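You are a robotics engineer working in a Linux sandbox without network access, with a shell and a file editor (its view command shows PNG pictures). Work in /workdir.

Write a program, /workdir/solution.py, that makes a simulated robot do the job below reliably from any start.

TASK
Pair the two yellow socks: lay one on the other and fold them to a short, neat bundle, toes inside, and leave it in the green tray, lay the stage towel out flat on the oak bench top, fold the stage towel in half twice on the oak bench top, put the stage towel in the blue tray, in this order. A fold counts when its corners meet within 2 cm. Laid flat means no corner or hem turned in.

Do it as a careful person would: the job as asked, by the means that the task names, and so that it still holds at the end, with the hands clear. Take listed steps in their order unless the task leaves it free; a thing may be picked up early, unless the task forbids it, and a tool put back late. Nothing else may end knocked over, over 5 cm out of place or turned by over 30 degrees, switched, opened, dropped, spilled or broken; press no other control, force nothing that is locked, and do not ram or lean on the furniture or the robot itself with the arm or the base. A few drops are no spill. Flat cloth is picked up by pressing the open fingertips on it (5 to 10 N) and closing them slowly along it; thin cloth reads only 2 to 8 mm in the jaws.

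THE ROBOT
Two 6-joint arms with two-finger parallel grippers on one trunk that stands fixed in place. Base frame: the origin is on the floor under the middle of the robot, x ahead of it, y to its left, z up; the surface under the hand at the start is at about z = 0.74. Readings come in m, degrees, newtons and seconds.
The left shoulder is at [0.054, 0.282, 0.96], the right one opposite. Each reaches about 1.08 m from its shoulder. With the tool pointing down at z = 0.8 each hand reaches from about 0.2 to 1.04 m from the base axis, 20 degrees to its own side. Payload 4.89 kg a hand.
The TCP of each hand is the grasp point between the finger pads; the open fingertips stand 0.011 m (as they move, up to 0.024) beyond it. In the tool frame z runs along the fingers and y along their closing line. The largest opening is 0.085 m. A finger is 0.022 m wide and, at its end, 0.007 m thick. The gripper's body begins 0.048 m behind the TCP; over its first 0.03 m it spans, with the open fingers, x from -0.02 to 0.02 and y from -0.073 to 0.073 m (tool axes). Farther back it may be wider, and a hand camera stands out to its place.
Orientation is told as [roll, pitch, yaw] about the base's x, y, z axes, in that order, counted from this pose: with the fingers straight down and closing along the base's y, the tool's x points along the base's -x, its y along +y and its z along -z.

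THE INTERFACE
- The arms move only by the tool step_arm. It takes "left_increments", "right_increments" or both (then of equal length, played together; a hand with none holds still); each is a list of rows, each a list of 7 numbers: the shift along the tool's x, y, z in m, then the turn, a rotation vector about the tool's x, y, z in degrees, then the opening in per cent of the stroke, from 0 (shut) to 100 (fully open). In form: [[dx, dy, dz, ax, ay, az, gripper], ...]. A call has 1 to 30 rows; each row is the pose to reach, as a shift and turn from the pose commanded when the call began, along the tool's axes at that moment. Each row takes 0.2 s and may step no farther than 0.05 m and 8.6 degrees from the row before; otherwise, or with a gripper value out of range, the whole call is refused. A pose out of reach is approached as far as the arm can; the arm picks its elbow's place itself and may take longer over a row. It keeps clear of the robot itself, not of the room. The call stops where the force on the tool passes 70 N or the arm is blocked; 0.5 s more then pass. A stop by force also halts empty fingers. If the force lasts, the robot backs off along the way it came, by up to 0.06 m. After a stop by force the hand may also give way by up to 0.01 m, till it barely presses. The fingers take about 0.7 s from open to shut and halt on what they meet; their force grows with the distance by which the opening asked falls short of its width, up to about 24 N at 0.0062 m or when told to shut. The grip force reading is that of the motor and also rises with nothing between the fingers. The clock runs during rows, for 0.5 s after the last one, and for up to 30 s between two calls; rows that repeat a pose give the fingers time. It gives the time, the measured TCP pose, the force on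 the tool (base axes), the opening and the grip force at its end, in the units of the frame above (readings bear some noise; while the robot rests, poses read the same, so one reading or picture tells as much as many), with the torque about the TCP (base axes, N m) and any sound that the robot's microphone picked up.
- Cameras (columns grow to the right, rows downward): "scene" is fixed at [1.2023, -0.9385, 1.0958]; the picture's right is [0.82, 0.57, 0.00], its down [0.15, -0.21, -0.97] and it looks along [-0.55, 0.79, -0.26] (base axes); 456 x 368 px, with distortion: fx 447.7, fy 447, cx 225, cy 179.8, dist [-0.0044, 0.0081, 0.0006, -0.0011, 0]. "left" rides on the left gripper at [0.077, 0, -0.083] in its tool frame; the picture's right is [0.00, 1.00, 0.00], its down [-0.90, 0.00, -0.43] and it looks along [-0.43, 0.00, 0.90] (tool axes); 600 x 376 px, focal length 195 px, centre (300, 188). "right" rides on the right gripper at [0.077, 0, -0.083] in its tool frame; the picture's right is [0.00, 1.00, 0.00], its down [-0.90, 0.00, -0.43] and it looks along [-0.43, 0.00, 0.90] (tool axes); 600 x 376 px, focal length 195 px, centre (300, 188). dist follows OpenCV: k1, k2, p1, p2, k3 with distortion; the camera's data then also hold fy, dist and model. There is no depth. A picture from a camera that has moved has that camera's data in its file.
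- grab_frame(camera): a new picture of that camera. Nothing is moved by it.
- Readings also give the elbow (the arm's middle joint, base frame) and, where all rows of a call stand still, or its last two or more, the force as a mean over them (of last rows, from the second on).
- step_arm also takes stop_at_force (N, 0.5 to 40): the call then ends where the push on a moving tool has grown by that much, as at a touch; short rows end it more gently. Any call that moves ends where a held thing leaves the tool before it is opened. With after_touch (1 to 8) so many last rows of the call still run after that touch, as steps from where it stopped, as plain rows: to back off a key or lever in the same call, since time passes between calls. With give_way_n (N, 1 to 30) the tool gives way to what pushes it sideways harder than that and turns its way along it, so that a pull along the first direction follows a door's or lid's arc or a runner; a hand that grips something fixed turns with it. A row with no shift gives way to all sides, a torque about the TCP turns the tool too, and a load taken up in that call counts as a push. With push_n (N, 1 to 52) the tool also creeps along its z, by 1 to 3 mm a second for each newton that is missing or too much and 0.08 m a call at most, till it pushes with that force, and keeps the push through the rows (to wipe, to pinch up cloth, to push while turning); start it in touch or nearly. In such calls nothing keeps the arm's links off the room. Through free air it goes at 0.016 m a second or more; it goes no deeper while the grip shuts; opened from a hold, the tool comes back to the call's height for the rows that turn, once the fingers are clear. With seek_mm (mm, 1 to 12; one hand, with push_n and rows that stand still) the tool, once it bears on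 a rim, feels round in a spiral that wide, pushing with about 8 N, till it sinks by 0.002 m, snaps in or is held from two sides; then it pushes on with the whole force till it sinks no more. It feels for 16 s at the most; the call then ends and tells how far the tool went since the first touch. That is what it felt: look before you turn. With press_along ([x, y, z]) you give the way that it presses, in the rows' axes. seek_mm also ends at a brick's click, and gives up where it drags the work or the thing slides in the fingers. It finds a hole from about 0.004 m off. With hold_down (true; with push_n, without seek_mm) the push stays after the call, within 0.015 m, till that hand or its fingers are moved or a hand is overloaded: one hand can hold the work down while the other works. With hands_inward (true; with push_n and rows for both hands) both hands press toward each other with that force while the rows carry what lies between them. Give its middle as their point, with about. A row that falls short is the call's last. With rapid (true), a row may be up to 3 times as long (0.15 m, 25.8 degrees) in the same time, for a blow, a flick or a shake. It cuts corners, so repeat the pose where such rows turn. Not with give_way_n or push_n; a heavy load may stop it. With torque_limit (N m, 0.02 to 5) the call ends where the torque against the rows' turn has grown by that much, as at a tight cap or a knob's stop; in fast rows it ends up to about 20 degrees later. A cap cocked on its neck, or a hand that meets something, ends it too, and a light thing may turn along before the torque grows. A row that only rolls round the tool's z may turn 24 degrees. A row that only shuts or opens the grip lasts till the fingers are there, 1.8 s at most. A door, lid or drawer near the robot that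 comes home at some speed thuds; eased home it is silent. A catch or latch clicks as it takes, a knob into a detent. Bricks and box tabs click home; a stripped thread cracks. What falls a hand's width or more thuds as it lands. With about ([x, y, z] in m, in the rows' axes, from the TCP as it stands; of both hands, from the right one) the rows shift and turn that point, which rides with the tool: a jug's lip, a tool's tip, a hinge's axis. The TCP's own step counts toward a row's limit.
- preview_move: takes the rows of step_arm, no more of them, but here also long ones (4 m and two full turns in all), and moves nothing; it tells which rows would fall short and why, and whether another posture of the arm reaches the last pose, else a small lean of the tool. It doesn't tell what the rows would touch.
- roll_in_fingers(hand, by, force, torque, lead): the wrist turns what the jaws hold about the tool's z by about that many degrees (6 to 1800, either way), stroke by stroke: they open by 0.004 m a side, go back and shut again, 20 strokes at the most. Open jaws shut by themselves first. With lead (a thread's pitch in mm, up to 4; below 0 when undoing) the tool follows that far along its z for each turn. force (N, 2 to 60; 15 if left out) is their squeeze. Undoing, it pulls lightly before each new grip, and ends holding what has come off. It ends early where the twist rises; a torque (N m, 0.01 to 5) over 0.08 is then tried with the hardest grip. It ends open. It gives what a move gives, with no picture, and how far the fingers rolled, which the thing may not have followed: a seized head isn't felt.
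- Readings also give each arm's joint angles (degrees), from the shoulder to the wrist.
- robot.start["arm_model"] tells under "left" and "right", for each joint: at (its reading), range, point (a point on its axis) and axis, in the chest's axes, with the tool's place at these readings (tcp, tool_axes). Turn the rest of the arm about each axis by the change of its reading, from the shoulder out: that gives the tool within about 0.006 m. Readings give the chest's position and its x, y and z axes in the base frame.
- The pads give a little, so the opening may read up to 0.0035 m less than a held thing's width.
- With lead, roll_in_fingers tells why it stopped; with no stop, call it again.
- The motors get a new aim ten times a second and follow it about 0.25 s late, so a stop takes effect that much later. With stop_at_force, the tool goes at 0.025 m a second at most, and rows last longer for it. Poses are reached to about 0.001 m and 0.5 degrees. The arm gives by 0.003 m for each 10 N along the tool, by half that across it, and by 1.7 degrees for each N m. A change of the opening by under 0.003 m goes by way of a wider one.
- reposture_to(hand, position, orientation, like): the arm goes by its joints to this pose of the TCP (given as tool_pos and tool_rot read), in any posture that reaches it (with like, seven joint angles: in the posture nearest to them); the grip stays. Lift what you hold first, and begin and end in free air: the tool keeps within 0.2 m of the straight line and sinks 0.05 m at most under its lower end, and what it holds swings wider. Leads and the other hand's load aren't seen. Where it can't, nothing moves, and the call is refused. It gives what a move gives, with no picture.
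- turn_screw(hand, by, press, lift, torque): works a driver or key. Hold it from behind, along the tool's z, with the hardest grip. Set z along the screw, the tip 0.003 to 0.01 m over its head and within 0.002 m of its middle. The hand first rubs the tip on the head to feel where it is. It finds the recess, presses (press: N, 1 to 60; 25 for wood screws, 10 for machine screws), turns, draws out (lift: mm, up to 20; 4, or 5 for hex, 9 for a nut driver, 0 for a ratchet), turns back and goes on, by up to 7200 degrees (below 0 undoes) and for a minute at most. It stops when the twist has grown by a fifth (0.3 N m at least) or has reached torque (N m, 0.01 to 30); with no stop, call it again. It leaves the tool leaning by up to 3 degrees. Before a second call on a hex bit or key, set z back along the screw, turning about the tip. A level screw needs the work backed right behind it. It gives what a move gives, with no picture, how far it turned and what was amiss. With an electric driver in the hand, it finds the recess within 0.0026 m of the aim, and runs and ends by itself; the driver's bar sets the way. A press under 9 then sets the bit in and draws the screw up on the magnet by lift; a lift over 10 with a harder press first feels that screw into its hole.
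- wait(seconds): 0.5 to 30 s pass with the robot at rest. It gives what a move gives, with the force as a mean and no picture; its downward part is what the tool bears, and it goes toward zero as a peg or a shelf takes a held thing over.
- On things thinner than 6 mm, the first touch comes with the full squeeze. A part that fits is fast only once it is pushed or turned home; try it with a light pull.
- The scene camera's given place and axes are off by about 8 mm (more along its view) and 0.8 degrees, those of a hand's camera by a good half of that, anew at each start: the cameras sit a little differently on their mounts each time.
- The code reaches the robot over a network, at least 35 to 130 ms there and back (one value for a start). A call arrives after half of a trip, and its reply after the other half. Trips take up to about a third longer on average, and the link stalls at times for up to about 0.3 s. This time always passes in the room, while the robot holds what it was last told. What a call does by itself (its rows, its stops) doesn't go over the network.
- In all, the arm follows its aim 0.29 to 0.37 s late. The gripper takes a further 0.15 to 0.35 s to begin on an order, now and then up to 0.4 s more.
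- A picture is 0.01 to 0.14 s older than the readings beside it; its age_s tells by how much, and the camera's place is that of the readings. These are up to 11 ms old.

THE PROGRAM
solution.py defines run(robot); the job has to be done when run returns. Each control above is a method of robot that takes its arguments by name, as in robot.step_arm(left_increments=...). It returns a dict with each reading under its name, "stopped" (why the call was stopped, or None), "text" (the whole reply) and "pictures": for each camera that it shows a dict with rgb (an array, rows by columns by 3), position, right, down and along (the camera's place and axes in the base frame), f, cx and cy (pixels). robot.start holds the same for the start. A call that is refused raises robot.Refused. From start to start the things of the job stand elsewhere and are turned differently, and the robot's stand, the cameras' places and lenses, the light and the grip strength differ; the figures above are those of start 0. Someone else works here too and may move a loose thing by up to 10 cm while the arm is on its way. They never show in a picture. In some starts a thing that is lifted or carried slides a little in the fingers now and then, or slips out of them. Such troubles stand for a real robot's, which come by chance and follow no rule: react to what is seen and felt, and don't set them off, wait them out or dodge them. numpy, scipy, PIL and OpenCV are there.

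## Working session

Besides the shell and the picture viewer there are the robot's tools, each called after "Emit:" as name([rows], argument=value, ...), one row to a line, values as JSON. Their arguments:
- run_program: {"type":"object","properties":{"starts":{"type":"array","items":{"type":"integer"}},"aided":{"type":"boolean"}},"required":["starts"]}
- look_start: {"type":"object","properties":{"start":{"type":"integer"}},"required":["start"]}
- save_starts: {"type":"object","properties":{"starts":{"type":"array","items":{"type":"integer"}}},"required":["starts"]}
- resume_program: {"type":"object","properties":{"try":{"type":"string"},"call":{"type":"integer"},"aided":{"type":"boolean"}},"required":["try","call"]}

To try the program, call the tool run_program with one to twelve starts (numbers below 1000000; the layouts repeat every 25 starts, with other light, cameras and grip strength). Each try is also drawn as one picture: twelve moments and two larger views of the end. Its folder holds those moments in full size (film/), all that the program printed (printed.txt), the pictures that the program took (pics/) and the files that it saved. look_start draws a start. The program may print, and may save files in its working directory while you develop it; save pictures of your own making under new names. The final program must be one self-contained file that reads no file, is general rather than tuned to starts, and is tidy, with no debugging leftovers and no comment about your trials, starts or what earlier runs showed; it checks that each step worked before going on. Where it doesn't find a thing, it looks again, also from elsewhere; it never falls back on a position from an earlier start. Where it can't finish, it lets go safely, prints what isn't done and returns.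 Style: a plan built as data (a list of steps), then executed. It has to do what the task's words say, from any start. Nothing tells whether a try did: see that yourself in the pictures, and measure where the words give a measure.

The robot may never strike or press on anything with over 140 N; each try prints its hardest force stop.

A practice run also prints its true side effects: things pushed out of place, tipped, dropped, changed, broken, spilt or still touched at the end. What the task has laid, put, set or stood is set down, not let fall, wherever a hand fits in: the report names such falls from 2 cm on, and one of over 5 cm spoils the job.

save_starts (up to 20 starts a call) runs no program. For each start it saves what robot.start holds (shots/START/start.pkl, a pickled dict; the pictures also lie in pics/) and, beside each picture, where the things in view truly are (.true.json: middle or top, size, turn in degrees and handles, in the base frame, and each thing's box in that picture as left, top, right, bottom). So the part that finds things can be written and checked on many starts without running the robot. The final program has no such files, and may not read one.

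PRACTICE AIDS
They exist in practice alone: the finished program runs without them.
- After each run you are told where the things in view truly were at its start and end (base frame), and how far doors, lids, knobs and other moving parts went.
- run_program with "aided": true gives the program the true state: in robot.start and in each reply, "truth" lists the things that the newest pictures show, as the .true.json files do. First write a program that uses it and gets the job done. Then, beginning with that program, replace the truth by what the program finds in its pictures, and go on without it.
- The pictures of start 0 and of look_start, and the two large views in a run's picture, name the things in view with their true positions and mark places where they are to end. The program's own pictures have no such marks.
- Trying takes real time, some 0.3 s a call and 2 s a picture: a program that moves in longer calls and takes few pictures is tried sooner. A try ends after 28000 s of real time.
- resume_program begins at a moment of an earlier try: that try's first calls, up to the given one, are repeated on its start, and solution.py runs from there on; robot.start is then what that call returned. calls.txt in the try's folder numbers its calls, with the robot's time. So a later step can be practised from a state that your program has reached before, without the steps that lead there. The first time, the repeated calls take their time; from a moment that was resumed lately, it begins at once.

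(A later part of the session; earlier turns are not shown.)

```bash
cd /workdir/dev; cat job.py
```

```text
# ---------------------------------------------------------------- the boxes

GOOD, ROUGH, BAD = "good", "rough", "bad"
BOXES = {"blue": ("right", "blue", 0.035, 0.045), "green": ("right", "green", 0.035, 0.022),
         "basket": ("left", "grey", 0.07, 0.1)}


def box_in(place, name, picture):
    hand, colour, height, least = BOXES[name]
    return find_box(picture, place.cameras[hand], colour, height, least)


def find_boxes(place):
    """Finds the trays and the basket, and learns the cameras' colours and mounts on the way."""
    sources = {}
    for x, aside, z in ((0.8, 0.37, 1.22), (0.72, 0.47, 1.25), (0.8, 0.25, 1.15)):
        place.arms.move({hand: Pose((x, aside * LEFTWARD[hand]), z) for hand in HANDS}, {"rows": 1})
        for hand in {BOXES[name][0] for name in BOXES if name not in sources}:
            picture = place.picture(hand)
            place.cameras[hand].learn_colours(picture)
            sources |= {name: picture for name in BOXES
                        if BOXES[name][0] == hand and name not in sources and box_in(place, name, picture)}
        if len(sources) == len(BOXES):
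            break
    else:
        raise Setback("a tray or the basket is not in sight")
    place.boxes = {name: box_in(place, name, picture) for name, picture in sources.items()}
    place.middle = free_middle(place, ("blue", "green"))
    for hand in HANDS:
        for x in (0.76, 0.68, 0.84):
            place.go_over(hand, (x, place.middle), 0.25, gap=FULL_GAP)
            if place.cameras[hand].learn_mount(place.picture(hand)):
                break
    place.boxes = {name: box_in(place, name, picture) or place.boxes[name] for name, picture in sources.items()}
    log({n: (b.centre, b.half * 2, heading(b.axes[0])) for n, b in place.boxes.items()}, [c.shift for c in place.cameras.values()])  # dev


def free_middle(place, trays):
    """The middle of the free strip between these trays and the basket."""
    return (max(place.boxes[name].point(a, 1)[1] for name in trays for a in (-1, 1))
            + min(place.boxes["basket"].point(a, -1)[1] for a in (-1, 1))) / 2


def boxes_known(place):
    return GOOD if len(place.boxes) == len(BOXES) else BAD


def box_again(place, name):
    """Looks whether a box still stands where it did; what the hand holds may hide it."""
    known, hand = place.boxes[name], BOXES[name][0]
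    for height in (None, 0.55):
        if height:
            pose = place.arms.pose[hand]
            place.arms.move({hand: pose.but(xy=(min(pose.xy[0], 0.78), pose.xy[1]), z=BENCH + height - 0.1)}, {"rows": 1})
        box = box_in(place, name, place.picture(hand))
        log("box again", name, box and (box.centre - known.centre, box.half - known.half))  # dev
        if box and np.abs(box.half - known.half).max() < 0.009:
            if dist(box.centre, known.centre) > 0.015:
                place.boxes[name] = box
            break
    return place.boxes[name]


def draw_basket(place):
    """Draws the basket a little nearer by its wall if the right hand could not work in its near corner."""
    arms = place.arms
    arms.move(*place.rise(), {"left": Pose((0.8, place.boxes["basket"].centre[1]), 1.22), "right": place.parked("right")}, {"rows": 1})
    basket = box_again(place, "basket")
    toward = ARM_BASE["right"] - basket.point(-1, -1)
    shift = unit(toward) * min(np.linalg.norm(toward) - 0.845, 0.04)
    log("basket", np.linalg.norm(toward))  # dev
    if shift @ unit(toward) < 0.012:
        return
    held = Pose(basket.point(-0.55, -1, -0.003), basket.top - 0.022, 180 + heading(basket.axes[0]))
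    there = held.but(xy=held.xy + shift)
    arms.move({"left": held.but(z=0.86, gap=0.045)}, {"left": held.but(gap=0.045), "pace": 0.02}, {"left": held, "rows": 5}, {"rows": 2})
    if not arms.holds("left"):
        raise Setback("the basket's wall was missed")
    arms.move({"left": there, "pace": 0.01}, {"rows": 1}, {"left": there.but(gap=0.04), "rows": 3}, {"rows": 2},
              {"left": there.but(z=0.87, gap=0.04)})
    basket.centre = basket.centre + shift


def stow(place, grip, length, name, sense, thickness):
    """Lifts a pinched packet, draws it in over a tray's side wall (sense 1 is leftward) and lays it down."""
    arms, tray, start = place.arms, place.boxes[name], grip.shut
    hang, high = length - grip.bite.inset, BENCH + length + 0.03
    turn = wrap(heading(tray.axes[1] * sense) - heading(grip.out))
    pose = Pose(tray.point(0, 1, 0.12), high, start.side + turn)
    lifts = ((0.27, BENCH + 0.02 + 0.5 * hang), (0.5, BENCH + 0.02 + 0.87 * hang), (0.7, high))
    arms.move(*[{"right": start.but(xy=start.xy - grip.out * hang * back, z=z), "pace": 0.03} for back, z in lifts],
              {"right": pose}, {"rows": 1})
    tray = box_again(place, name)
    inward = tray.axes[1] * sense
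    wall, end = tray.point(0, -sense), tray.centre + inward * (length / 2 - 0.003 - grip.bite.inset)
    path = ((wall - inward * 0.03, BENCH + 0.025 + hang), (wall + inward * 0.28 * hang, tray.top + 0.55 * hang),
            (end - inward * 0.22 * hang, tray.top + 0.015), (end, BENCH + 0.005 + thickness))
    arms.move({"right": pose.but(xy=wall - inward * 0.05)},
              *[{"right": pose.but(xy=xy, z=z), "pace": 0.025} for xy, z in path])
    place.unpinch({"right": inward}, grip.bite.inset + 0.017)
    place.expect(tray.centre, 0.28, BENCH + thickness)


def lies_in(tray, outline):
    return tray.outside(outline).max() < 0.004


# ---------------------------------------------------------------- the socks

SOCK_AREA = cv2.contourArea(np.float32(Sock.SHAPE))
SOCK_HOLDS, HOLLOW = ((0.016, 0.041), (0.288, 0.175)), 116
TOE, TOE_RADIUS, TOE_BED = np.array([0.303, 0.148]), 0.035, np.array([0.088, 0.005])


def see_flat_socks(place, count):
    top, cloth = place.find("socks", 0.003)
    socks = sorted(find_socks(top, count), key=lambda sock: sock.outline()[:, 0].mean())
    log("socks", [(s.origin, s.turn, s.mirror, s.misfit) for s in socks], top.area(cloth) / SOCK_AREA)  # dev
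    if len(socks) < count:
        raise Setback("the socks do not lie flat")
    return top, cloth, socks


def toe_fold(place, sock):
    """The best grip on the toe, and the pose in which it lays the toe on the leg; None if there is no room."""
    crease, normal = sock.point((TOE + TOE_BED) / 2), unit(sock.point(TOE) - sock.point(TOE_BED))
    options = []
    for hand, angle in product(HANDS, (45, 25, 65)):
        out = sock.way(angle)
        turn = 2 * wrap(heading(normal) - heading(out))
        grip = place.best((Grip(hand, sock.point(TOE) + out * TOE_RADIUS, out, Bite(0.04, 0.055, roll), flip)
                           for roll, flip in product((8, 4), (1, -1))), 180 - turn / 2)
        if grip:
            xy = grip.shut.xy - 2 * normal * ((grip.shut.xy - crease) @ normal)
            goal = in_reach(hand, Pose(xy, BENCH + 0.016, grip.open.side + turn))
            if overreach(hand, goal) < 0.002 and abs(goal.side - arm_heading(hand, xy) - 180) < 165:
                cost = np.linalg.norm(grip.open.lean) + 0.4 * np.linalg.norm(goal.lean) + 0.4 * abs(angle - 45)
                options.append((cost, grip, goal.but(lean=(0, 0)), way(heading(out) + turn + 180)))
    return min(options, key=lambda option: option[0])[1:] if options else None


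def stack_socks(place):
    """Takes the nearer sock by cuff and toe, lets it hang, and lays it on the farther one."""
    arms = place.arms
    for tries_left in (2, 1, 0):
        place.expect((0.81, place.middle), 0.54)
        top, cloth, (upper, lower) = see_flat_socks(place, 2)
        if toe_fold(place, lower) or not tries_left:
            break
        spot = lower.point((0.045, 0.0))
        place.nudge(spot, unit(spot - lower.point((0.175, 0.045))) * 0.03, BENCH + 0.003)
    holds = dict(zip(HANDS, sorted(SOCK_HOLDS, key=lambda own: -upper.point(own)[1])))
    grips = [place.best((Grip(hand, upper.point(own) + shift * unit(upper.point((0.15, 0.1)) - upper.point(own)),
                              upper.way(HOLLOW), Bite(0.02, 0.035, 6 - 100 * shift), flip)
                         for flip, shift in product((1, -1), (0.0, 0.012))), 180 + 90 * LEFTWARD[hand])
             for hand, own in holds.items()]
    if None in grips:
        raise Setback("no room to take the sock")
    place.hover(*grips, z=0.88)
    place.confirm(grips[1], "socks", top, cloth)
    place.pinch(grips, BENCH + 0.002, 0.0011)
    holds = {grip.hand: (grip.edge - upper.origin) @ upper.axes.T for grip in grips}

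    def over(sock, back, height):
        out = sock.way(HOLLOW)
        return {hand: Pose(sock.point(own) - out * (0.03 + back), BENCH + height, facing(arms.pose[hand], out))
                for hand, own in holds.items()}

    arms.move(over(upper, 0.02, 0.06), over(upper, 0.07, 0.13), over(upper, 0.1, 0.18), over(lower, 0.15, 0.18), {"rows": 2})
    arms.move(*[over(lower, 0.15 * (1 - np.cos(t)), 0.009 + 0.125 * np.sin(t)) for t in np.radians(range(90, -1, -18))],
              pace=0.025)
    place.release({hand: lower.way(HOLLOW) for hand in HANDS}, 0.016, 0.028, 0.004)
    place.expect((0.81, place.middle), 0.48)


def socks_stacked(place):
    top, cloth = place.find("socks", 0.003)
    spread = top.area(cloth) / SOCK_AREA
    log("stacked", spread)  # dev
    return GOOD if 0.85 < spread < 1.4 else BAD


def turn_over(place, hand, goal, out, opening):
    """Carries the held end over in an arc, like a page, and leaves it there."""
    start = place.arms.pose[hand]
    arc = [(start.toward(goal, (1 - np.cos(t)) / 2), np.sin(t)) for t in np.radians([25, 50, 75, 100, 125, 150, 180])]
    place.arms.move(*[{hand: pose.but(z=pose.z + 0.3 * dist(start.xy, goal.xy) * lift)} for pose, lift in arc], pace=0.03)
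    place.release({hand: out}, opening, 0.04, 0.004)


def fold_toes(place):
    """Folds both feet back along the legs."""
    top, cloth = place.find("socks", 0.003)
    pair = next(iter(find_socks(top, 1)), None)
    fold = pair and toe_fold(place, pair)
    if not fold:
        raise Setback("no way to take the toes")
    grip, goal, out = fold
    place.pair = pair
    place.hover(grip)
    place.confirm(grip, "socks", top, cloth)
    place.pinch([grip], BENCH + 0.002, 0.003 if place.wary else 0.0011)
    place.expect(pair.point((0.14, 0.03)), 0.32, BENCH + 0.01)
    turn_over(place, grip.hand, goal, out, 0.02)


def see_pair(place):
    """The outline of the folded pair in the leg's own axes, which are brought to where the cuffs now are."""
    top, cloth = place.find("socks", 0.003)
    pair, outline = place.pair, top.outline(parts_of(cloth)[0])
    own = (outline - pair.origin) @ pair.axes.T
    cuff = own[own[:, 0] < own[:, 0].min() + 0.03]
    shift = np.array([cuff[:, 0].min(), (cuff[:, 1].min() + cuff[:, 1].max()) / 2])
    pair.origin = pair.point(shift)
    log("pair", shift, (own - shift).min(0), (own - shift).max(0), top.area(cloth))  # dev
    return top, cloth, own - shift


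def toes_folded(place):
    length, width = np.ptp(see_pair(place)[2], axis=0)
    return GOOD if length < 0.28 and width < 0.17 else BAD


def far_end(own, across):
    band = own[np.abs(own[:, 1] - across) < 0.006]
    return band[band[:, 0].argmax()]


def fold_heels(place):
    """Folds the heel end over the toes, first drawing the pair within reach of the hand that serves the tray."""
    top, cloth, own = see_pair(place)
    pair, end = place.pair, far_end(own, 0.015)
    draw = next((d for d in np.arange(0, 0.12, 0.02) if dist(pair.point((0.09 + d, 0)), ARM_BASE["right"]) < 0.96), 0.12)
    hand = min(HANDS, key=lambda h: max(dist(pair.point((u + draw, 0)), ARM_BASE[h]) for u in (0.0, end[0])))
    grip = place.best((Grip(hand, pair.point(end), pair.way(20), Bite(0.04, 0.06, roll), flip)
                       for roll, flip in product((12, 6), (1, -1))), 180)
    if not grip:
        raise Setback("no way to take the heels")
    place.hover(grip)
    place.confirm(grip, "socks", top, cloth)
    place.pinch([grip], BENCH + 0.004, 0.0055 if place.wary else 0.0011)
    held = place.arms.pose[hand]
    if draw:
        place.arms.move({hand: held.but(xy=held.xy + pair.way(0) * (draw + 0.005))}, pace=0.02)
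    place.expect(pair.point((0.08 + draw, 0)), 0.28, BENCH + 0.015)
    turn_over(place, hand, Pose(pair.point((0.04 + draw, 0)), BENCH + 0.028, facing(held, pair.way(175))), pair.way(175), 0.028)


def socks_bundled(place):
    length, width = np.ptp(see_pair(place)[2], axis=0)
    return GOOD if length < 0.16 and width < 0.15 else BAD


def stow_bundle(place):
    """Takes the bundle by its closed end and lays it in the green tray."""
    top, cloth, own = see_pair(place)
    pair = place.pair
    end = far_end(own, np.mean(own[own[:, 0] > own[:, 0].max() - 0.03, 1]))
    grip = place.best((Grip("right", pair.point(end), pair.way(0), Bite(0.045, 0.065, roll), flip)
                       for roll, flip in product((12, 6), (1, -1))), 180)
    if not grip:
        raise Setback("no way to take the bundle")
    place.hover(grip)
    place.confirm(grip, "socks", top, cloth)
    place.pinch([grip], BENCH + 0.004, 0.005, 9.0)
    stow(place, grip, end[0], "green", np.sign(grip.out[1]), 0.026)


def bundle_stowed(place):
    top, cloth = place.find("socks", 0.003)
    outline = top.outline(cloth)
    log("bundle", 2 * Box(outline, 0).half, place.boxes["green"].outside(outline).max())  # dev
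    return GOOD if lies_in(place.boxes["green"], outline) else BAD


# ---------------------------------------------------------------- the towel

HEM_BITE = Bite(0.028, 0.04, 6)
FRONT, HALF_LENGTH = 0.555, TOWEL_LENGTH / 2
Hold = namedtuple("Hold", "beside bite side lean")


def see_sheet(place):
    sheet = Sheet(*place.find("towel", 0.012))
    log("sheet", sheet.corners, "sides", sheet.sides, "size", sheet.size, "blunt", sheet.bluntness, "area", sheet.area)  # dev
    return sheet


def open_corners(top, cloth):
    corners = find_corners(top, cloth, towel_in(top, "oak")[1])
    log("corners", [(c.xy, c.score, c.mirror, heading(c.long)) for c in corners])  # dev
    return corners


def short_edge(corners):
    """The two open corners at the ends of a short edge: that for the left hand and that for the right."""
    pairs = [(a, b) for a, b in product(corners, corners) if a.mirror < b.mirror and 0.2 < dist(a.xy, b.xy) < 0.32
             and min(a.short @ unit(b.xy - a.xy), b.short @ unit(a.xy - b.xy)) > 0.7 and -30 < heading(a.xy - b.xy) < 140]
    if not pairs:
        raise Setback("no two corners of the towel lie open")
    return max(pairs, key=lambda pair: pair[0].score + pair[1].score)


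def corner_grip(place, hand, corner, skews):
    """A grip on the long edge beside a corner that clears the boxes, or None."""
    bites, nods = (HEM_BITE, Bite(0.028, 0.037, 3)), (0, 12, 24) if hand == "left" else (0, 8)
    for skew in skews:
        grip = place.best((Grip(hand, corner.xy + corner.long * 0.014, way(heading(-corner.short) + skew), bite, LEFTWARD[hand],
                                -corner.long * nod) for bite, nod in product(bites, nods)), 90)
        if grip:
            log("grip", hand, grip.room(place.boxes.values()), grip.open.lean, grip.bite, skew)  # dev
            return grip
    return None


def shift_towel(place, heart, corners, floor):
    """Takes the towel by its middle and slides it to where the hands have room at those corners."""
    ends, basket = np.array([corner.xy for corner in corners]), place.boxes["basket"]
    if place.towel_out:
        shift = (0.8, place.middle) - ends.mean(axis=0)
    else:
        own, free = (ends - basket.centre) @ basket.axes.T, basket.half - (0.088, 0.07)
        shift = (np.maximum(-free - own.min(axis=0), 0) - np.maximum(own.max(axis=0) - free, 0)) @ basket.axes
    inward = unit(sum(corner.long for corner in corners))
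    shift = unit(shift + 0.002 * inward) * np.clip(1.4 * np.linalg.norm(shift), 0.03, 0.09)
    pose = Pose(heart + inward * 0.01, floor, 180 + wrap(heading(inward) - 90, 180), gap=0.075)
    log("shift", heart, shift)  # dev
    place.slide("left", pose, shift)


def take_corners(place):
    """Pinches the towel by both ends of a short edge, first sliding it away from walls that leave no room."""
    arms = place.arms
    kind, floor = ("towel", BENCH + 0.002) if place.towel_out else ("heap", BENCH + 0.007)
    for skews in ((0,), (0, -15, 15), (0, -15, 15), (0, -15, 15, -28)):
        if kind == "heap":
            place.expect(place.boxes["basket"].centre - (0.01, 0.05), 0.42, floor)
        top, cloth = place.find(kind, 0.012)
        corners = short_edge(open_corners(top, cloth))
        grips = [corner_grip(place, hand, corner, skews) for hand, corner in zip(HANDS, corners)]
        if all(grips) and arms.reaches(*[{grip.hand: grip.open.but(z=z) for grip in grips} for z in (0.86, 0.8, 0.75)]):
            break
        shift_towel(place, top.grid[cloth].mean(axis=0), corners, floor)
    else:
        raise Setback("no room to take the towel")
    arms.move(*place.rise(), {"left": grips[0].open.but(z=0.87), "right": arms.pose["right"].but(side=grips[1].open.side)})
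    place.hover(*grips, z=0.87)
    place.confirm(grips[1], kind, top, cloth)
    place.pinch(grips, floor, 0.0011)


def spread_towel(place):
    """Lets the towel hang from a short edge before the bench, and draws it up over the front edge."""
    arms, width = place.arms, TOWEL_WIDTH - 2 * HEM_BITE.inset + 0.004
    take_corners(place)
    middle, turn = (arms.pose["left"].xy + arms.pose["right"].xy) / 2, heading(arms.pose["left"].xy - arms.pose["right"].xy)
    lane = free_middle(place, ("blue", "green"))

    def both(x, y, height, angle=90.0):
        return {h: Pose((x, y) + LEFTWARD[h] * way(angle) * width / 2, BENCH + height, 90 + angle) for h in HANDS}

    arms.move({h: arms.pose[h].but(z=0.84) for h in HANDS}, both(*middle - (0.1, 0.03), 0.31, turn + (90 - turn) / 3),
              both(0.6, (2 * middle[1] + lane) / 3 - 0.02, 0.46, 90 - (90 - turn) / 4.5), both(0.5, lane, 0.46), {"rows": 2})
    place.towel_out = True
    place.expect((0.79, lane), 0.44, lengthwise=True)
    end = {h: pose.but(lean=in_reach(h, pose.but(xy=pose.xy + (0, 0.035 * LEFTWARD[h]), gap=0.02), way(0), 45).lean)
           for h, pose in both(FRONT + TOWEL_LENGTH + 0.004, lane, 0.004).items()}
    arms.move(both(0.5, lane, 0.1), both(0.75, lane, 0.064), {h: p.but(xy=p.xy - (0.03, 0), z=p.z + 0.015) for h, p in end.items()},
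              {**end, "pace": 0.02}, pace=0.035)
    place.release({hand: way(90 * LEFTWARD[hand]) for hand in HANDS}, 0.018, 0.035)


def towel_flat(place):
    sheet = see_sheet(place)
    excess = sheet.excess(TOWEL_LENGTH, TOWEL_WIDTH)
    return GOOD if np.abs(excess).max() < 0.018 and sheet.area > 0.95 * TOWEL_LENGTH * TOWEL_WIDTH else BAD


def corners_near(place, guesses, out, layers):
    """The corners at both ends of an edge, as each hand's camera sees its own from close by."""
    corners, across = {}, unit(guesses["left"] - guesses["right"])
    for hand, guess in guesses.items():
        top = place.view(hand, guess, 0.1, BENCH + 0.004 * layers)
        parts = parts_of(place.cloth_in(top, "towel"))
        if not parts:
            raise Setback("a corner of the towel is not in sight")
        outline = top.outline(parts[0])
        corners[hand] = np.array(sharpened(outline, outline[(outline @ (out + across * LEFTWARD[hand])).argmax()]), float)
        log("corner", hand, corners[hand], "off", corners[hand] - guess)  # dev
    return corners


def take_edge(place, corners, out, holds, layers):
    """Pinches an edge of the towel with both hands, each beside its corner."""
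    def grips_at(corners):
        across = unit(corners["right"] - corners["left"])
        grips = [place.best((Grip(h, corners[h] + across * LEFTWARD[h] * hold.beside, out, hold.bite, flip, across * hold.lean)
                             for flip in (1, -1)), hold.side) for h, hold in holds.items()]
        if None in grips:
            raise Setback("no room to take the towel's edge")
        return grips

    grips = grips_at(corners)
    place.arms.move(*place.rise(), {g.hand: g.open.but(xy=g.open.xy + (0, 0.13 * LEFTWARD[g.hand]), z=0.9) for g in grips},
                    {g.hand: g.open.but(z=0.85) for g in grips}, {"rows": 1})
    seen = corners_near(place, corners, out, layers)
    if max(dist(seen[h], corners[h]) for h in HANDS) < 0.025:
        grips = grips_at(seen)
    elif place.wary:
        raise Setback("the towel has been moved")
    place.pinch(grips, BENCH + 0.001 + 0.001 * layers, 0.0011)
    return grips


def peel(place, grips):
    """Lifts a pinched edge a little, and lays it back if one of its layers has stayed behind."""
    arms = place.arms
    low = {grip.hand: arms.pose[grip.hand] for grip in grips}
    arms.move({grip.hand: low[grip.hand].but(xy=low[grip.hand].xy - grip.out * 0.035, z=BENCH + 0.065) for grip in grips},
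              {"rows": 1}, pace=0.02)
    for grip in grips:
        top = place.view(grip.hand, grip.edge, 0.05, BENCH + 0.004)
        vacated = top.seen & (np.linalg.norm(top.grid - grip.edge + grip.out * 0.008, axis=-1) < 0.012)
        log("peel", grip.hand, place.cloth_in(top, "towel")[vacated].sum(), vacated.sum())  # dev
        if place.cloth_in(top, "towel")[vacated].sum() > 0.4 * vacated.sum():
            arms.move({hand: pose.but(z=pose.z + 0.004) for hand, pose in low.items()}, pace=0.02)
            place.unpinch({grip.hand: grip.out for grip in grips}, 0.06)
            raise Setback("a layer has stayed behind")


class Bar:
    """Both hands with an edge stretched between them, moved as one."""

    def __init__(self, arms, holds):
        left, right = (arms.pose[hand] for hand in HANDS)
        self.holds, self.width = holds, dist(left.xy, right.xy) - 0.002
        self.middle, self.turn = (left.xy + right.xy) / 2, heading(left_of(right.xy - left.xy))
        self.sides = {hand: facing(arms.pose[hand], way(self.turn)) - self.turn for hand in HANDS}

    def at(self, middle, height, turn):
        leftward = way(turn + 90)
        return {h: Pose(middle + leftward * LEFTWARD[h] * self.width / 2, BENCH + height, self.sides[h] + turn, -leftward * hold.lean)
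                for h, hold in self.holds.items()}


def fold_ahead(place, bar, drawn, turn, length, layers, aside=0.0):
    """Draws the held edge back to that spot, sees how far the opposite edge has followed, and lays the one on the other."""
    arms, holds, ahead, leftward = place.arms, bar.holds, way(turn), way(turn + 90)
    arms.move(*[bar.at(drawn + ahead * along * length, height * length, turn)
                for along, height in ((0.1, 0.14), (0, 0.12), (0, 0.12), (0.12, 0.2), (0.26, 0.31), (0.26, 0.31))], pace=0.025)
    hands = {hand: pose.xy for hand, pose in bar.at(drawn, 0, turn).items()}
    corners = corners_near(place, {h: hands[h] + ahead * (length - 0.03) + leftward * LEFTWARD[h] * holds[h].beside for h in HANDS},
                           ahead, layers)
    tabs = {h: float(np.clip(length - 0.006 - (corners[h] - hands[h]) @ ahead, 0.01, 0.06)) for h in HANDS}
    turn = heading(left_of(corners["right"] - corners["left"]))
    middle = sum(corners[h] + way(turn + 90) * (aside - LEFTWARD[h] * holds[h].beside) for h in HANDS) / 2
    goal = {h: pose.but(xy=pose.xy - way(turn) * tabs[h]) for h, pose in bar.at(middle, 0.013 + 0.007 * layers, turn).items()}
    peak = {h: arms.pose[h].toward(pose, 0.3).but(xy=(hands[h] + pose.xy) / 2, z=BENCH + 0.46 * dist(hands[h], pose.xy))
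            for h, pose in goal.items()}
    arms.move(*[{h: peak[h].toward(goal[h], t).but(z=peak[h].toward(goal[h], t * t).z) for h in HANDS}
                for t in (0, 0.3, 0.55, 0.75, 0.9, 1)], pace=0.025)
    peek(place, "held")  # dev
    place.unpinch({hand: way(turn) for hand in HANDS}, max(tabs.values()) + 0.03)
    peek(place, "released")  # dev
    after = corners_near(place, corners, ahead, 2 * layers + 1)  # dev
    log("RESULT", layers, {h: [tabs[h], (after[h] - corners[h]) @ ahead, (after[h] - corners[h]) @ leftward] for h in HANDS})  # dev
    arms.move({h: p.but(xy=p.xy + (0, 0.12 * LEFTWARD[h]), z=0.9) for h, p in arms.pose.items()})
    place.expect(middle - ahead * length / 4, 0.33, BENCH + 0.002 + 0.005 * layers)


def halve_towel(place):
    """Takes the near edge, draws the towel to the front of the bench, and lays that edge on the far one."""
    sheet = see_sheet(place)
    holds = {hand: Hold(0.022, Bite(0.024, 0.038, 6), 180 - 90 * LEFTWARD[hand], 0) for hand in HANDS}
    take_edge(place, {"left": sheet.corners[3], "right": sheet.corners[0]}, -sheet.axes[0], holds, 1)
    bar, ahead = Bar(place.arms, holds), sheet.axes[0]
    fold_ahead(place, bar, bar.middle - ahead * max(bar.middle[0] - 0.43, 0.09), heading(ahead), TOWEL_LENGTH, 1, 0.005)


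def towel_halved(place):
    excess = see_sheet(place).excess(HALF_LENGTH, TOWEL_WIDTH)
    return GOOD if excess.max() < 0.03 else BAD


def quarter_towel(place):
    """Lifts the halved towel by its right edge, lays it down turned, with its hems toward the tray, and folds it."""
    arms, sheet = place.arms, see_sheet(place)
    holds = {"left": Hold(0.03, Bite(0.036, 0.05, 10), 180, 22), "right": Hold(0.022, Bite(0.03, 0.045, 12), 180, 0)}
    grips = take_edge(place, {"left": sheet.corners[0], "right": sheet.corners[1]}, -sheet.axes[1], holds, 2)
    bar, lane = Bar(arms, holds), free_middle(place, ("blue", "green"))
    peel(place, grips)
    over, start = bar.middle + sheet.axes[1] * 0.14, np.array([0.86, lane])
    arms.move(bar.at(bar.middle + sheet.axes[1] * 0.1, 0.17, bar.turn), bar.at(over, 0.3, bar.turn),
              *[bar.at(over + (start - over) * t, 0.3, bar.turn * (1 - t)) for t in np.arange(1, 7) / 6], {"rows": 3},
              *[bar.at((x, lane), height, 0) for x, height in ((0.83, 0.265), (0.77, 0.21), (0.66, 0.11))], pace=0.03)
    far = np.clip(place.boxes["blue"].centre[0] + TOWEL_WIDTH / 4, 0.74, 0.85)
    fold_ahead(place, bar, np.array([far - TOWEL_WIDTH + 0.035, lane]), 0, TOWEL_WIDTH, 2)


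def towel_quartered(place):
    excess = see_sheet(place).excess(TOWEL_WIDTH / 2, HALF_LENGTH)
    return GOOD if excess.max() < 0.035 else BAD


def stow_towel(place):
    """Takes the packet by its four hems, which keeps the corners together, and draws it over the wall of the blue tray."""
    top, cloth = place.find("towel", 0.012)
    sheet = Sheet(top, cloth)
    edge = sheet.right_edge(top.grid[cloth].mean(axis=0))
    grip = place.best((Grip("right", edge, -sheet.axes[1], Bite(0.04, 0.055, roll), flip)
                       for roll, flip in product((18, 13), (1, -1))), 180)
    if not grip:
        raise Setback("no way to take the folded towel")
    place.go_over("right", place.boxes["blue"].centre, 0.42)
    tray = box_again(place, "blue")
    place.hover(grip)
    place.confirm(grip, "towel", top, cloth)
    place.pinch([grip], BENCH + 0.002, 0.003)
    peel(place, [grip])
    inward, wall = -tray.axes[1], tray.point(0, 1)
    end = tray.centre + inward * (HALF_LENGTH / 2 - grip.bite.inset)
    path = ((wall - inward * 0.04, 0.075), (wall + inward * 0.07, 0.075), (end - inward * 0.015, 0.04), (end, 0.024))
    place.arms.move(*[{"right": Pose(xy, BENCH + height, facing(grip.shut, inward))} for xy, height in path], pace=0.02)
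    place.unpinch({"right": inward}, grip.bite.inset + 0.017)
    place.expect(tray.centre, 0.28, BENCH + 0.019)


def towel_stowed(place):
    sheet = see_sheet(place)
    return GOOD if lies_in(place.boxes["blue"], sheet.outline) else BAD


# ---------------------------------------------------------------- the plan

Step = namedtuple("Step", "name action check")

PLAN = [
    Step("find the trays and the basket", find_boxes, boxes_known),
    Step("lay one sock on the other", stack_socks, socks_stacked),
    Step("fold the toes in", fold_toes, toes_folded),
    Step("fold the socks to a bundle", fold_heels, socks_bundled),
    Step("put the bundle in the green tray", stow_bundle, bundle_stowed),
    Step("bring the basket within reach", draw_basket, boxes_known),
    Step("lay the towel out flat", spread_towel, towel_flat),
    Step("fold the towel in half", halve_towel, towel_halved),
    Step("fold the towel in half again", quarter_towel, towel_quartered),
    Step("put the towel in the blue tray", stow_towel, towel_stowed),
]


def attempt(place, step):
    try:
        step.action(place)
        return step.check(place)
    except (Setback, place.robot.Refused) as trouble:
        print(f"{step.name}: {trouble}")
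        log("TROUBLE", trouble)  # dev
        place.let_go()
        return None


def run(robot):
    place = Workplace(robot)
    for index, step in enumerate(PLAN):
        tag(step.action.__name__)  # dev
        for tries in range(3):
            place.wary = tries == 0
            verdict = attempt(place, step)
            log("VERDICT", step.name, verdict)  # dev
            if verdict:
                break
        if verdict != GOOD:
            print("Not done:", "; ".join(step.name for step in PLAN[index:]))
            break
    place.stand_back()
```

```bash
cd /workdir/dev; cat x2.py devkit.py lg.sh cv.py pk.py; for s in 13 25 29 2 48; do echo "--- $s"; ./lg.sh 023_start$s '== halve' | grep -E 'RESULT|TRUE (held|released)|TROUBLE|NOTE|VERDICT' | cut -c1-260; done
```

```text
def quarter_b(place):
    arms, sheet = place.arms, see_sheet(place)
    holds = {"left": Hold(0.03, Bite(0.036, 0.05, 10), 180, 22), "right": Hold(0.022, Bite(0.03, 0.045, 12), 180, 0)}
    grips = take_edge(place, {"left": sheet.corners[0], "right": sheet.corners[1]}, -sheet.axes[1], holds, 2)
    bar = Bar(arms, holds)
    peel(place, grips)
    fold_ahead(place, bar, bar.middle - sheet.axes[1] * 0.03, heading(sheet.axes[1]), TOWEL_WIDTH, 2)
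quarter_b.__name__ = "quarter_towel"

def stow_b(place):
    top, cloth = place.find("towel", 0.012)
    sheet, heart = Sheet(top, cloth), top.grid[cloth].mean(axis=0)
    own = (sheet.outline - heart) @ sheet.axes.T
    edge = sheet.outline[np.where(np.abs(own[:, 1]) < 0.003, own[:, 0], -1).argmax()]
    grip = place.best((Grip("right", edge, sheet.axes[0], Bite(0.04, 0.055, roll), flip) for roll, flip in product((18, 13), (1, -1))), 270)
    place.go_over("right", place.boxes["blue"].centre, 0.42)
    tray = box_again(place, "blue")
    place.hover(grip)
    place.confirm(grip, "towel", top, cloth)
    place.pinch([grip], BENCH + 0.002, 0.003)
    peel(place, [grip])
    inward, wall = -tray.axes[1], tray.point(0, 1)
    lean = (grip.shut.lean @ left_of(grip.out))
    def held(xy, height, angle): return {"right": Pose(xy, BENCH + height, grip.shut.side + angle - heading(grip.out), way(angle + 90) * lean)}
    pivot, goal = grip.shut.xy - grip.out * 0.11, np.array([tray.centre[0], heart[1] - 0.07])
    a0, a1 = heading(grip.out), heading(inward)
    place.arms.move(*[held(pivot + (goal - pivot) * t + way(a0 + (a1 - a0) * t) * 0.105, 0.055, a0 + (a1 - a0) * t) for t in np.arange(0, 7) / 6], pace=0.02)
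    snap(place, "right", "swung_towel", shift=place.cameras["right"].shift, oak=place.cameras["right"].oak)
    end = tray.centre + inward * (HALF_LENGTH / 2 - grip.bite.inset)
    path = ((wall - inward * 0.04, 0.075), (wall + inward * 0.07, 0.075), (end - inward * 0.015, 0.04), (end, 0.024))
    place.arms.move(*[held(xy, height, a1) for xy, height in path], pace=0.02)
    place.unpinch({"right": inward}, grip.bite.inset + 0.017)
    place.expect(tray.centre, 0.28, BENCH + 0.019)
stow_b.__name__ = "stow_towel"

def main(robot):
    towel_only()
    if start_no() % 2:
        PLAN[-2] = PLAN[-2]._replace(action=quarter_b, check=lambda place: see_sheet(place) and GOOD)
        PLAN[-1] = PLAN[-1]._replace(action=stow_b)
    _run(robot)


# ---- development only
import os, pickle, time
_log = open("log.txt", "w")
def _f(v):
    if isinstance(v, np.ndarray): return np.round(v.astype(float), 3).tolist()
    if isinstance(v, (float, np.floating)): return round(float(v), 3)
    if isinstance(v, dict): return {k: _f(x) for k, x in v.items()}
    if isinstance(v, (list, tuple)): return [_f(x) for x in v]
    return v
def log(*a): print(*map(_f, a), file=_log, flush=True)
def start_no(): return int(os.getcwd().split("start")[-1].split("_")[0])
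WATCH = 3000
_t = [time.time()]
def note(self, part, options):
    r = self.reading; now = time.time()
    f = lambda v, n=1: np.round(v, n).tolist()
    log(f"[{r['t']:.1f} +{now-_t[0]:.0f}] n{len(part)}", options or '', r["stopped"] or '', *[
        f"{h[0]}: {f([*p.xy, p.z], 3)} s{p.side:.0f} l{f(p.lean, 0)} e{f((np.array(r[h+'_tool_pos']) - p.tcp()) * 1000)} F{f(self.force(h))} gap {self.gap(h)*1000:.1f}" for h, p in part[-1].items()])
    _t[0] = now
    extra = [l for l in r["text"].split("\n") if not l.startswith(("t:", "left_", "right_", "chest", "left joints", "right joints", "stopped in"))]
    if extra: log("   NOTE", extra)
_n = [0]
_tag = [""]
def things(t, name): return [x for x in t or [] if x["name"] == name]
def truth_line(t, say=""):
    for q in things(t, "stage towel" if "towel" in _tag[0] else "yellow sock"):
        C = np.array(q["corners"]); m = C[:, :2].mean(0); C = C[np.argsort([(heading(c[:2] - m) + 180) % 360 for c in C])]
        log("   TRUE", say, q["centre"], C, "top", q["top_z"], "sides", np.linalg.norm((np.roll(C, -1, 0) - C)[:, :2], axis=1))
def peek(place, say): truth_line(place.arms.reading.get("truth"), say)
def snap(place, cam, tag="", **more):
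    r = place.robot.grab_frame(camera=cam)
    p = r["pictures"][cam]; _n[0] += 1
    pickle.dump(dict(p, truth=r.get("truth"), **more), open(f"v{_n[0]:03d}_{cam}_{tag}.pkl", "wb"))
    log("look", _n[0], cam, tag); truth_line(r.get("truth"))
    return p
def _picture(self, hand):
    p = snap(self, hand, _tag[0], shift=self.cameras[hand].shift, oak=self.cameras[hand].oak, gap=self.arms.gap(hand), focus=self.focus)
    return {**p, "gap": self.arms.gap(hand)}
Workplace.picture = _picture
def tag(t): _tag[0] = t; log("==", t)
_run = run
def run(robot):
    import signal
    def _out(*a): raise KeyboardInterrupt("watchdog")
    signal.signal(signal.SIGALRM, _out); signal.alarm(WATCH)
    globals().get("main", _run)(robot)
#!/bin/sh
# lg.sh dir [from-pattern] : condensed log
awk -v p="${2:-==}" '$0~p{f=1} f' /workdir/runs/$1/log.txt | grep -v '^look' | awk '/TRUE/{k=$0; if(k==a||k==b) next; b=a; a=k} {print}' | sed -e 's/ e\[[^]]*\]//g' -e 's/\([[ -]\)0\./\1./g' | cut -c1-260
# cv.py out cols half cell z globs : top views centred on the focus (or true cloth)
exec(open('/workdir/dev/ld.py').read())
out,cols,half,cell,z=sys.argv[1],int(sys.argv[2]),float(sys.argv[3]),float(sys.argv[4]),float(sys.argv[5])
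ims=[];L=[]
for f in files(*sys.argv[6:]):
    p,c=get(f); q=[t for t in p['truth'] or [] if ('towel' if 'towel' in f else 'sock') in t['name']]
    ctr=np.array(q[0]['centre'][:2]) if q else p['focus'][0]
    t=TopView(p,c,[(ctr[0]-half,ctr[0]+half),(ctr[1]-half,ctr[1]+half)],z,cell); im=pic(t)
    im=np.clip(255*(im/np.percentile(im,99.5))**1.7,0,255).astype(np.uint8)
    for x in np.arange(.5,1.2,.05):
        for y in np.arange(-.8,.7,.05): cv2.drawMarker(im,tuple(map(int,px(t,(x,y)))),(255,60,0),0,3)
    ims.append(im); L.append(lab(f)+' %.2f %.2f'%tuple(ctr))
show(ims,cols,out,L)
# pk.py out cols scale pkl-globs...
import sys,cv2,numpy as np,glob,os,pickle
out,cols,sc=sys.argv[1],int(sys.argv[2]),float(sys.argv[3])
fs=[f for a in sys.argv[4:] for f in sorted(glob.glob(a))]
ims=[]
for f in fs:
    im=np.ascontiguousarray(pickle.load(open(f,'rb'))['rgb'][...,::-1]); im=cv2.resize(im,None,fx=sc,fy=sc,interpolation=cv2.INTER_AREA if sc<1 else cv2.INTER_CUBIC)
    cv2.putText(im,f.split('/')[-2][-7:]+' '+os.path.basename(f)[:-4],(4,14),0,0.5,(0,255,255),1); ims.append(im)
H=max(i.shape[0] for i in ims);W=max(i.shape[1] for i in ims)
ims=[cv2.copyMakeBorder(i,0,H-i.shape[0],0,W-i.shape[1],0) for i in ims]
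while len(ims)%cols: ims.append(ims[0]*0)
cv2.imwrite('/workdir/view/'+out+'.png',np.vstack([np.hstack(ims[i:i+cols]) for i in range(0,len(ims),cols)]))
--- 13
   TRUE held [.725, .01, .747] [[.621, -.138, .761], [.822, -.143, .756], [.83, .152, .744], [.625, .161, .755]] top .775 sides [.201, .295, .205, .299]
   TRUE released [.727, .01, .746] [[.62, -.137, .76], [.824, -.144, .751], [.833, .15, .743], [.623, .16, .752]] top .765 sides [.204, .294, .21, .297]
RESULT 1 {'left': [.028, -.002, .002], 'right': [.031, -.002, -.004]}
VERDICT fold the towel in half good
   TRUE held [.719, .065, .755] [[.61, -.008, .744], [.826, -.004, .753], [.822, .134, .749], [.608, .119, .75]] top .789 sides [.216, .138, .215, .127]
   TRUE released [.718, .068, .753] [[.609, -.007, .743], [.825, -.005, .753], [.818, .159, .749], [.608, .142, .766]] top .775 sides [.216, .164, .211, .149]
RESULT 2 {'left': [.027, .001, .005], 'right': [.013, .012, .007]}
VERDICT fold the towel in half again good
VERDICT put the towel in the blue tray good
--- 25
   TRUE held [.726, -.021, .748] [[.635, -.175, .744], [.831, -.164, .753], [.821, .129, .75], [.613, .123, .752]] top .773 sides [.196, .293, .208, .299]
   TRUE released [.729, -.02, .746] [[.636, -.176, .744], [.843, -.156, .755], [.822, .129, .749], [.611, .123, .75]] top .764 sides [.208, .286, .211, .3]
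RESULT 1 {'left': [.031, -.004, .0], 'right': [.03, .008, .01]}
VERDICT fold the towel in half good
   TRUE held [.706, .025, .755] [[.604, -.046, .743], [.815, -.033, .767], [.805, .102, .76], [.592, .08, .746]] top .792 sides [.211, .135, .214, .127]
   TRUE released [.706, .028, .753] [[.605, -.046, .743], [.815, -.033, .766], [.798, .12, .759], [.592, .084, .776]] top .786 sides [.21, .154, .209, .131]
RESULT 2 {'left': [.036, .013, -.013], 'right': [.019, .009, .008]}
VERDICT fold the towel in half again good
VERDICT put the towel in the blue tray good
--- 29
   TRUE held [.73, -.04, .747] [[.631, -.195, .752], [.84, -.185, .749], [.823, .111, .743], [.611, .103, .743]] top .777 sides [.209, .296, .212, .299]
   TRUE released [.731, -.039, .746] [[.631, -.195, .75], [.84, -.186, .749], [.821, .114, .759], [.611, .103, .743]] top .759 sides [.209, .301, .21, .299]
RESULT 1 {'left': [.033, -.008, .004], 'right': [.015, -.008, .0]}
VERDICT fold the towel in half good
   TRUE held [.715, .007, .755] [[.614, -.069, .743], [.829, -.049, .764], [.811, .082, .743], [.596, .056, .745]] top .787 sides [.216, .132, .217, .126]
   TRUE released [.715, .01, .753] [[.613, -.069, .744], [.829, -.049, .762], [.804, .104, .754], [.597, .061, .775]] top .78 sides [.217, .155, .211, .131]
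RESULT 2 {'left': [.036, -.008, .003], 'right': [.019, .013, .011]}
VERDICT fold the towel in half again good
VERDICT put the towel in the blue tray good
--- 2
   TRUE held [.735, -.092, .747] [[.642, -.249, .749], [.851, -.235, .75], [.821, .061, .743], [.613, .048, .743]] top .772 sides [.209, .298, .208, .298]
   TRUE released [.736, -.092, .746] [[.641, -.249, .748], [.851, -.235, .748], [.822, .063, .76], [.613, .048, .743]] top .76 sides [.21, .299, .21, .298]
RESULT 1 {'left': [.033, -.008, .004], 'right': [.01, .008, .003]}
VERDICT fold the towel in half good
   TRUE held [.702, -.1, .755] [[.641, -.209, .749], [.777, -.201, .751], [.757, .016, .748], [.63, .004, .743]] top .787 sides [.136, .218, .128, .213]
   TRUE released [.705, -.101, .753] [[.64, -.209, .748], [.798, -.193, .754], [.769, .01, .773], [.63, .004, .743]] top .775 sides [.159, .205, .139, .213]
RESULT 2 {'left': [.037, .017, -.007], 'right': [.015, .015, .01]}
VERDICT fold the towel in half again good
VERDICT put the towel in the blue tray good
--- 48
   TRUE held [.741, -.097, .747] [[.631, -.246, .753], [.843, -.246, .75], [.844, .049, .743], [.635, .053, .743]] top .776 sides [.212, .295, .209, .299]
   TRUE released [.742, -.097, .746] [[.631, -.246, .752], [.843, -.247, .748], [.846, .053, .759], [.635, .053, .743]] top .759 sides [.212, .3, .211, .299]
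RESULT 1 {'left': [.015, .002, .008], 'right': [.017, -.004, -.004]}
VERDICT fold the towel in half good
   TRUE held [.711, -.077, .754] [[.642, -.186, .749], [.781, -.178, .744], [.765, .035, .745], [.638, .028, .743]] top .786 sides [.139, .214, .127, .214]
   TRUE released [.713, -.076, .752] [[.638, -.183, .749], [.807, -.172, .745], [.78, .039, .77], [.638, .029, .743]] top .779 sides [.169, .213, .142, .212]
RESULT 2 {'left': [.03, .019, .004], 'right': [.011, .019, .011]}
VERDICT fold the towel in half again good
VERDICT put the towel in the blue tray good
```

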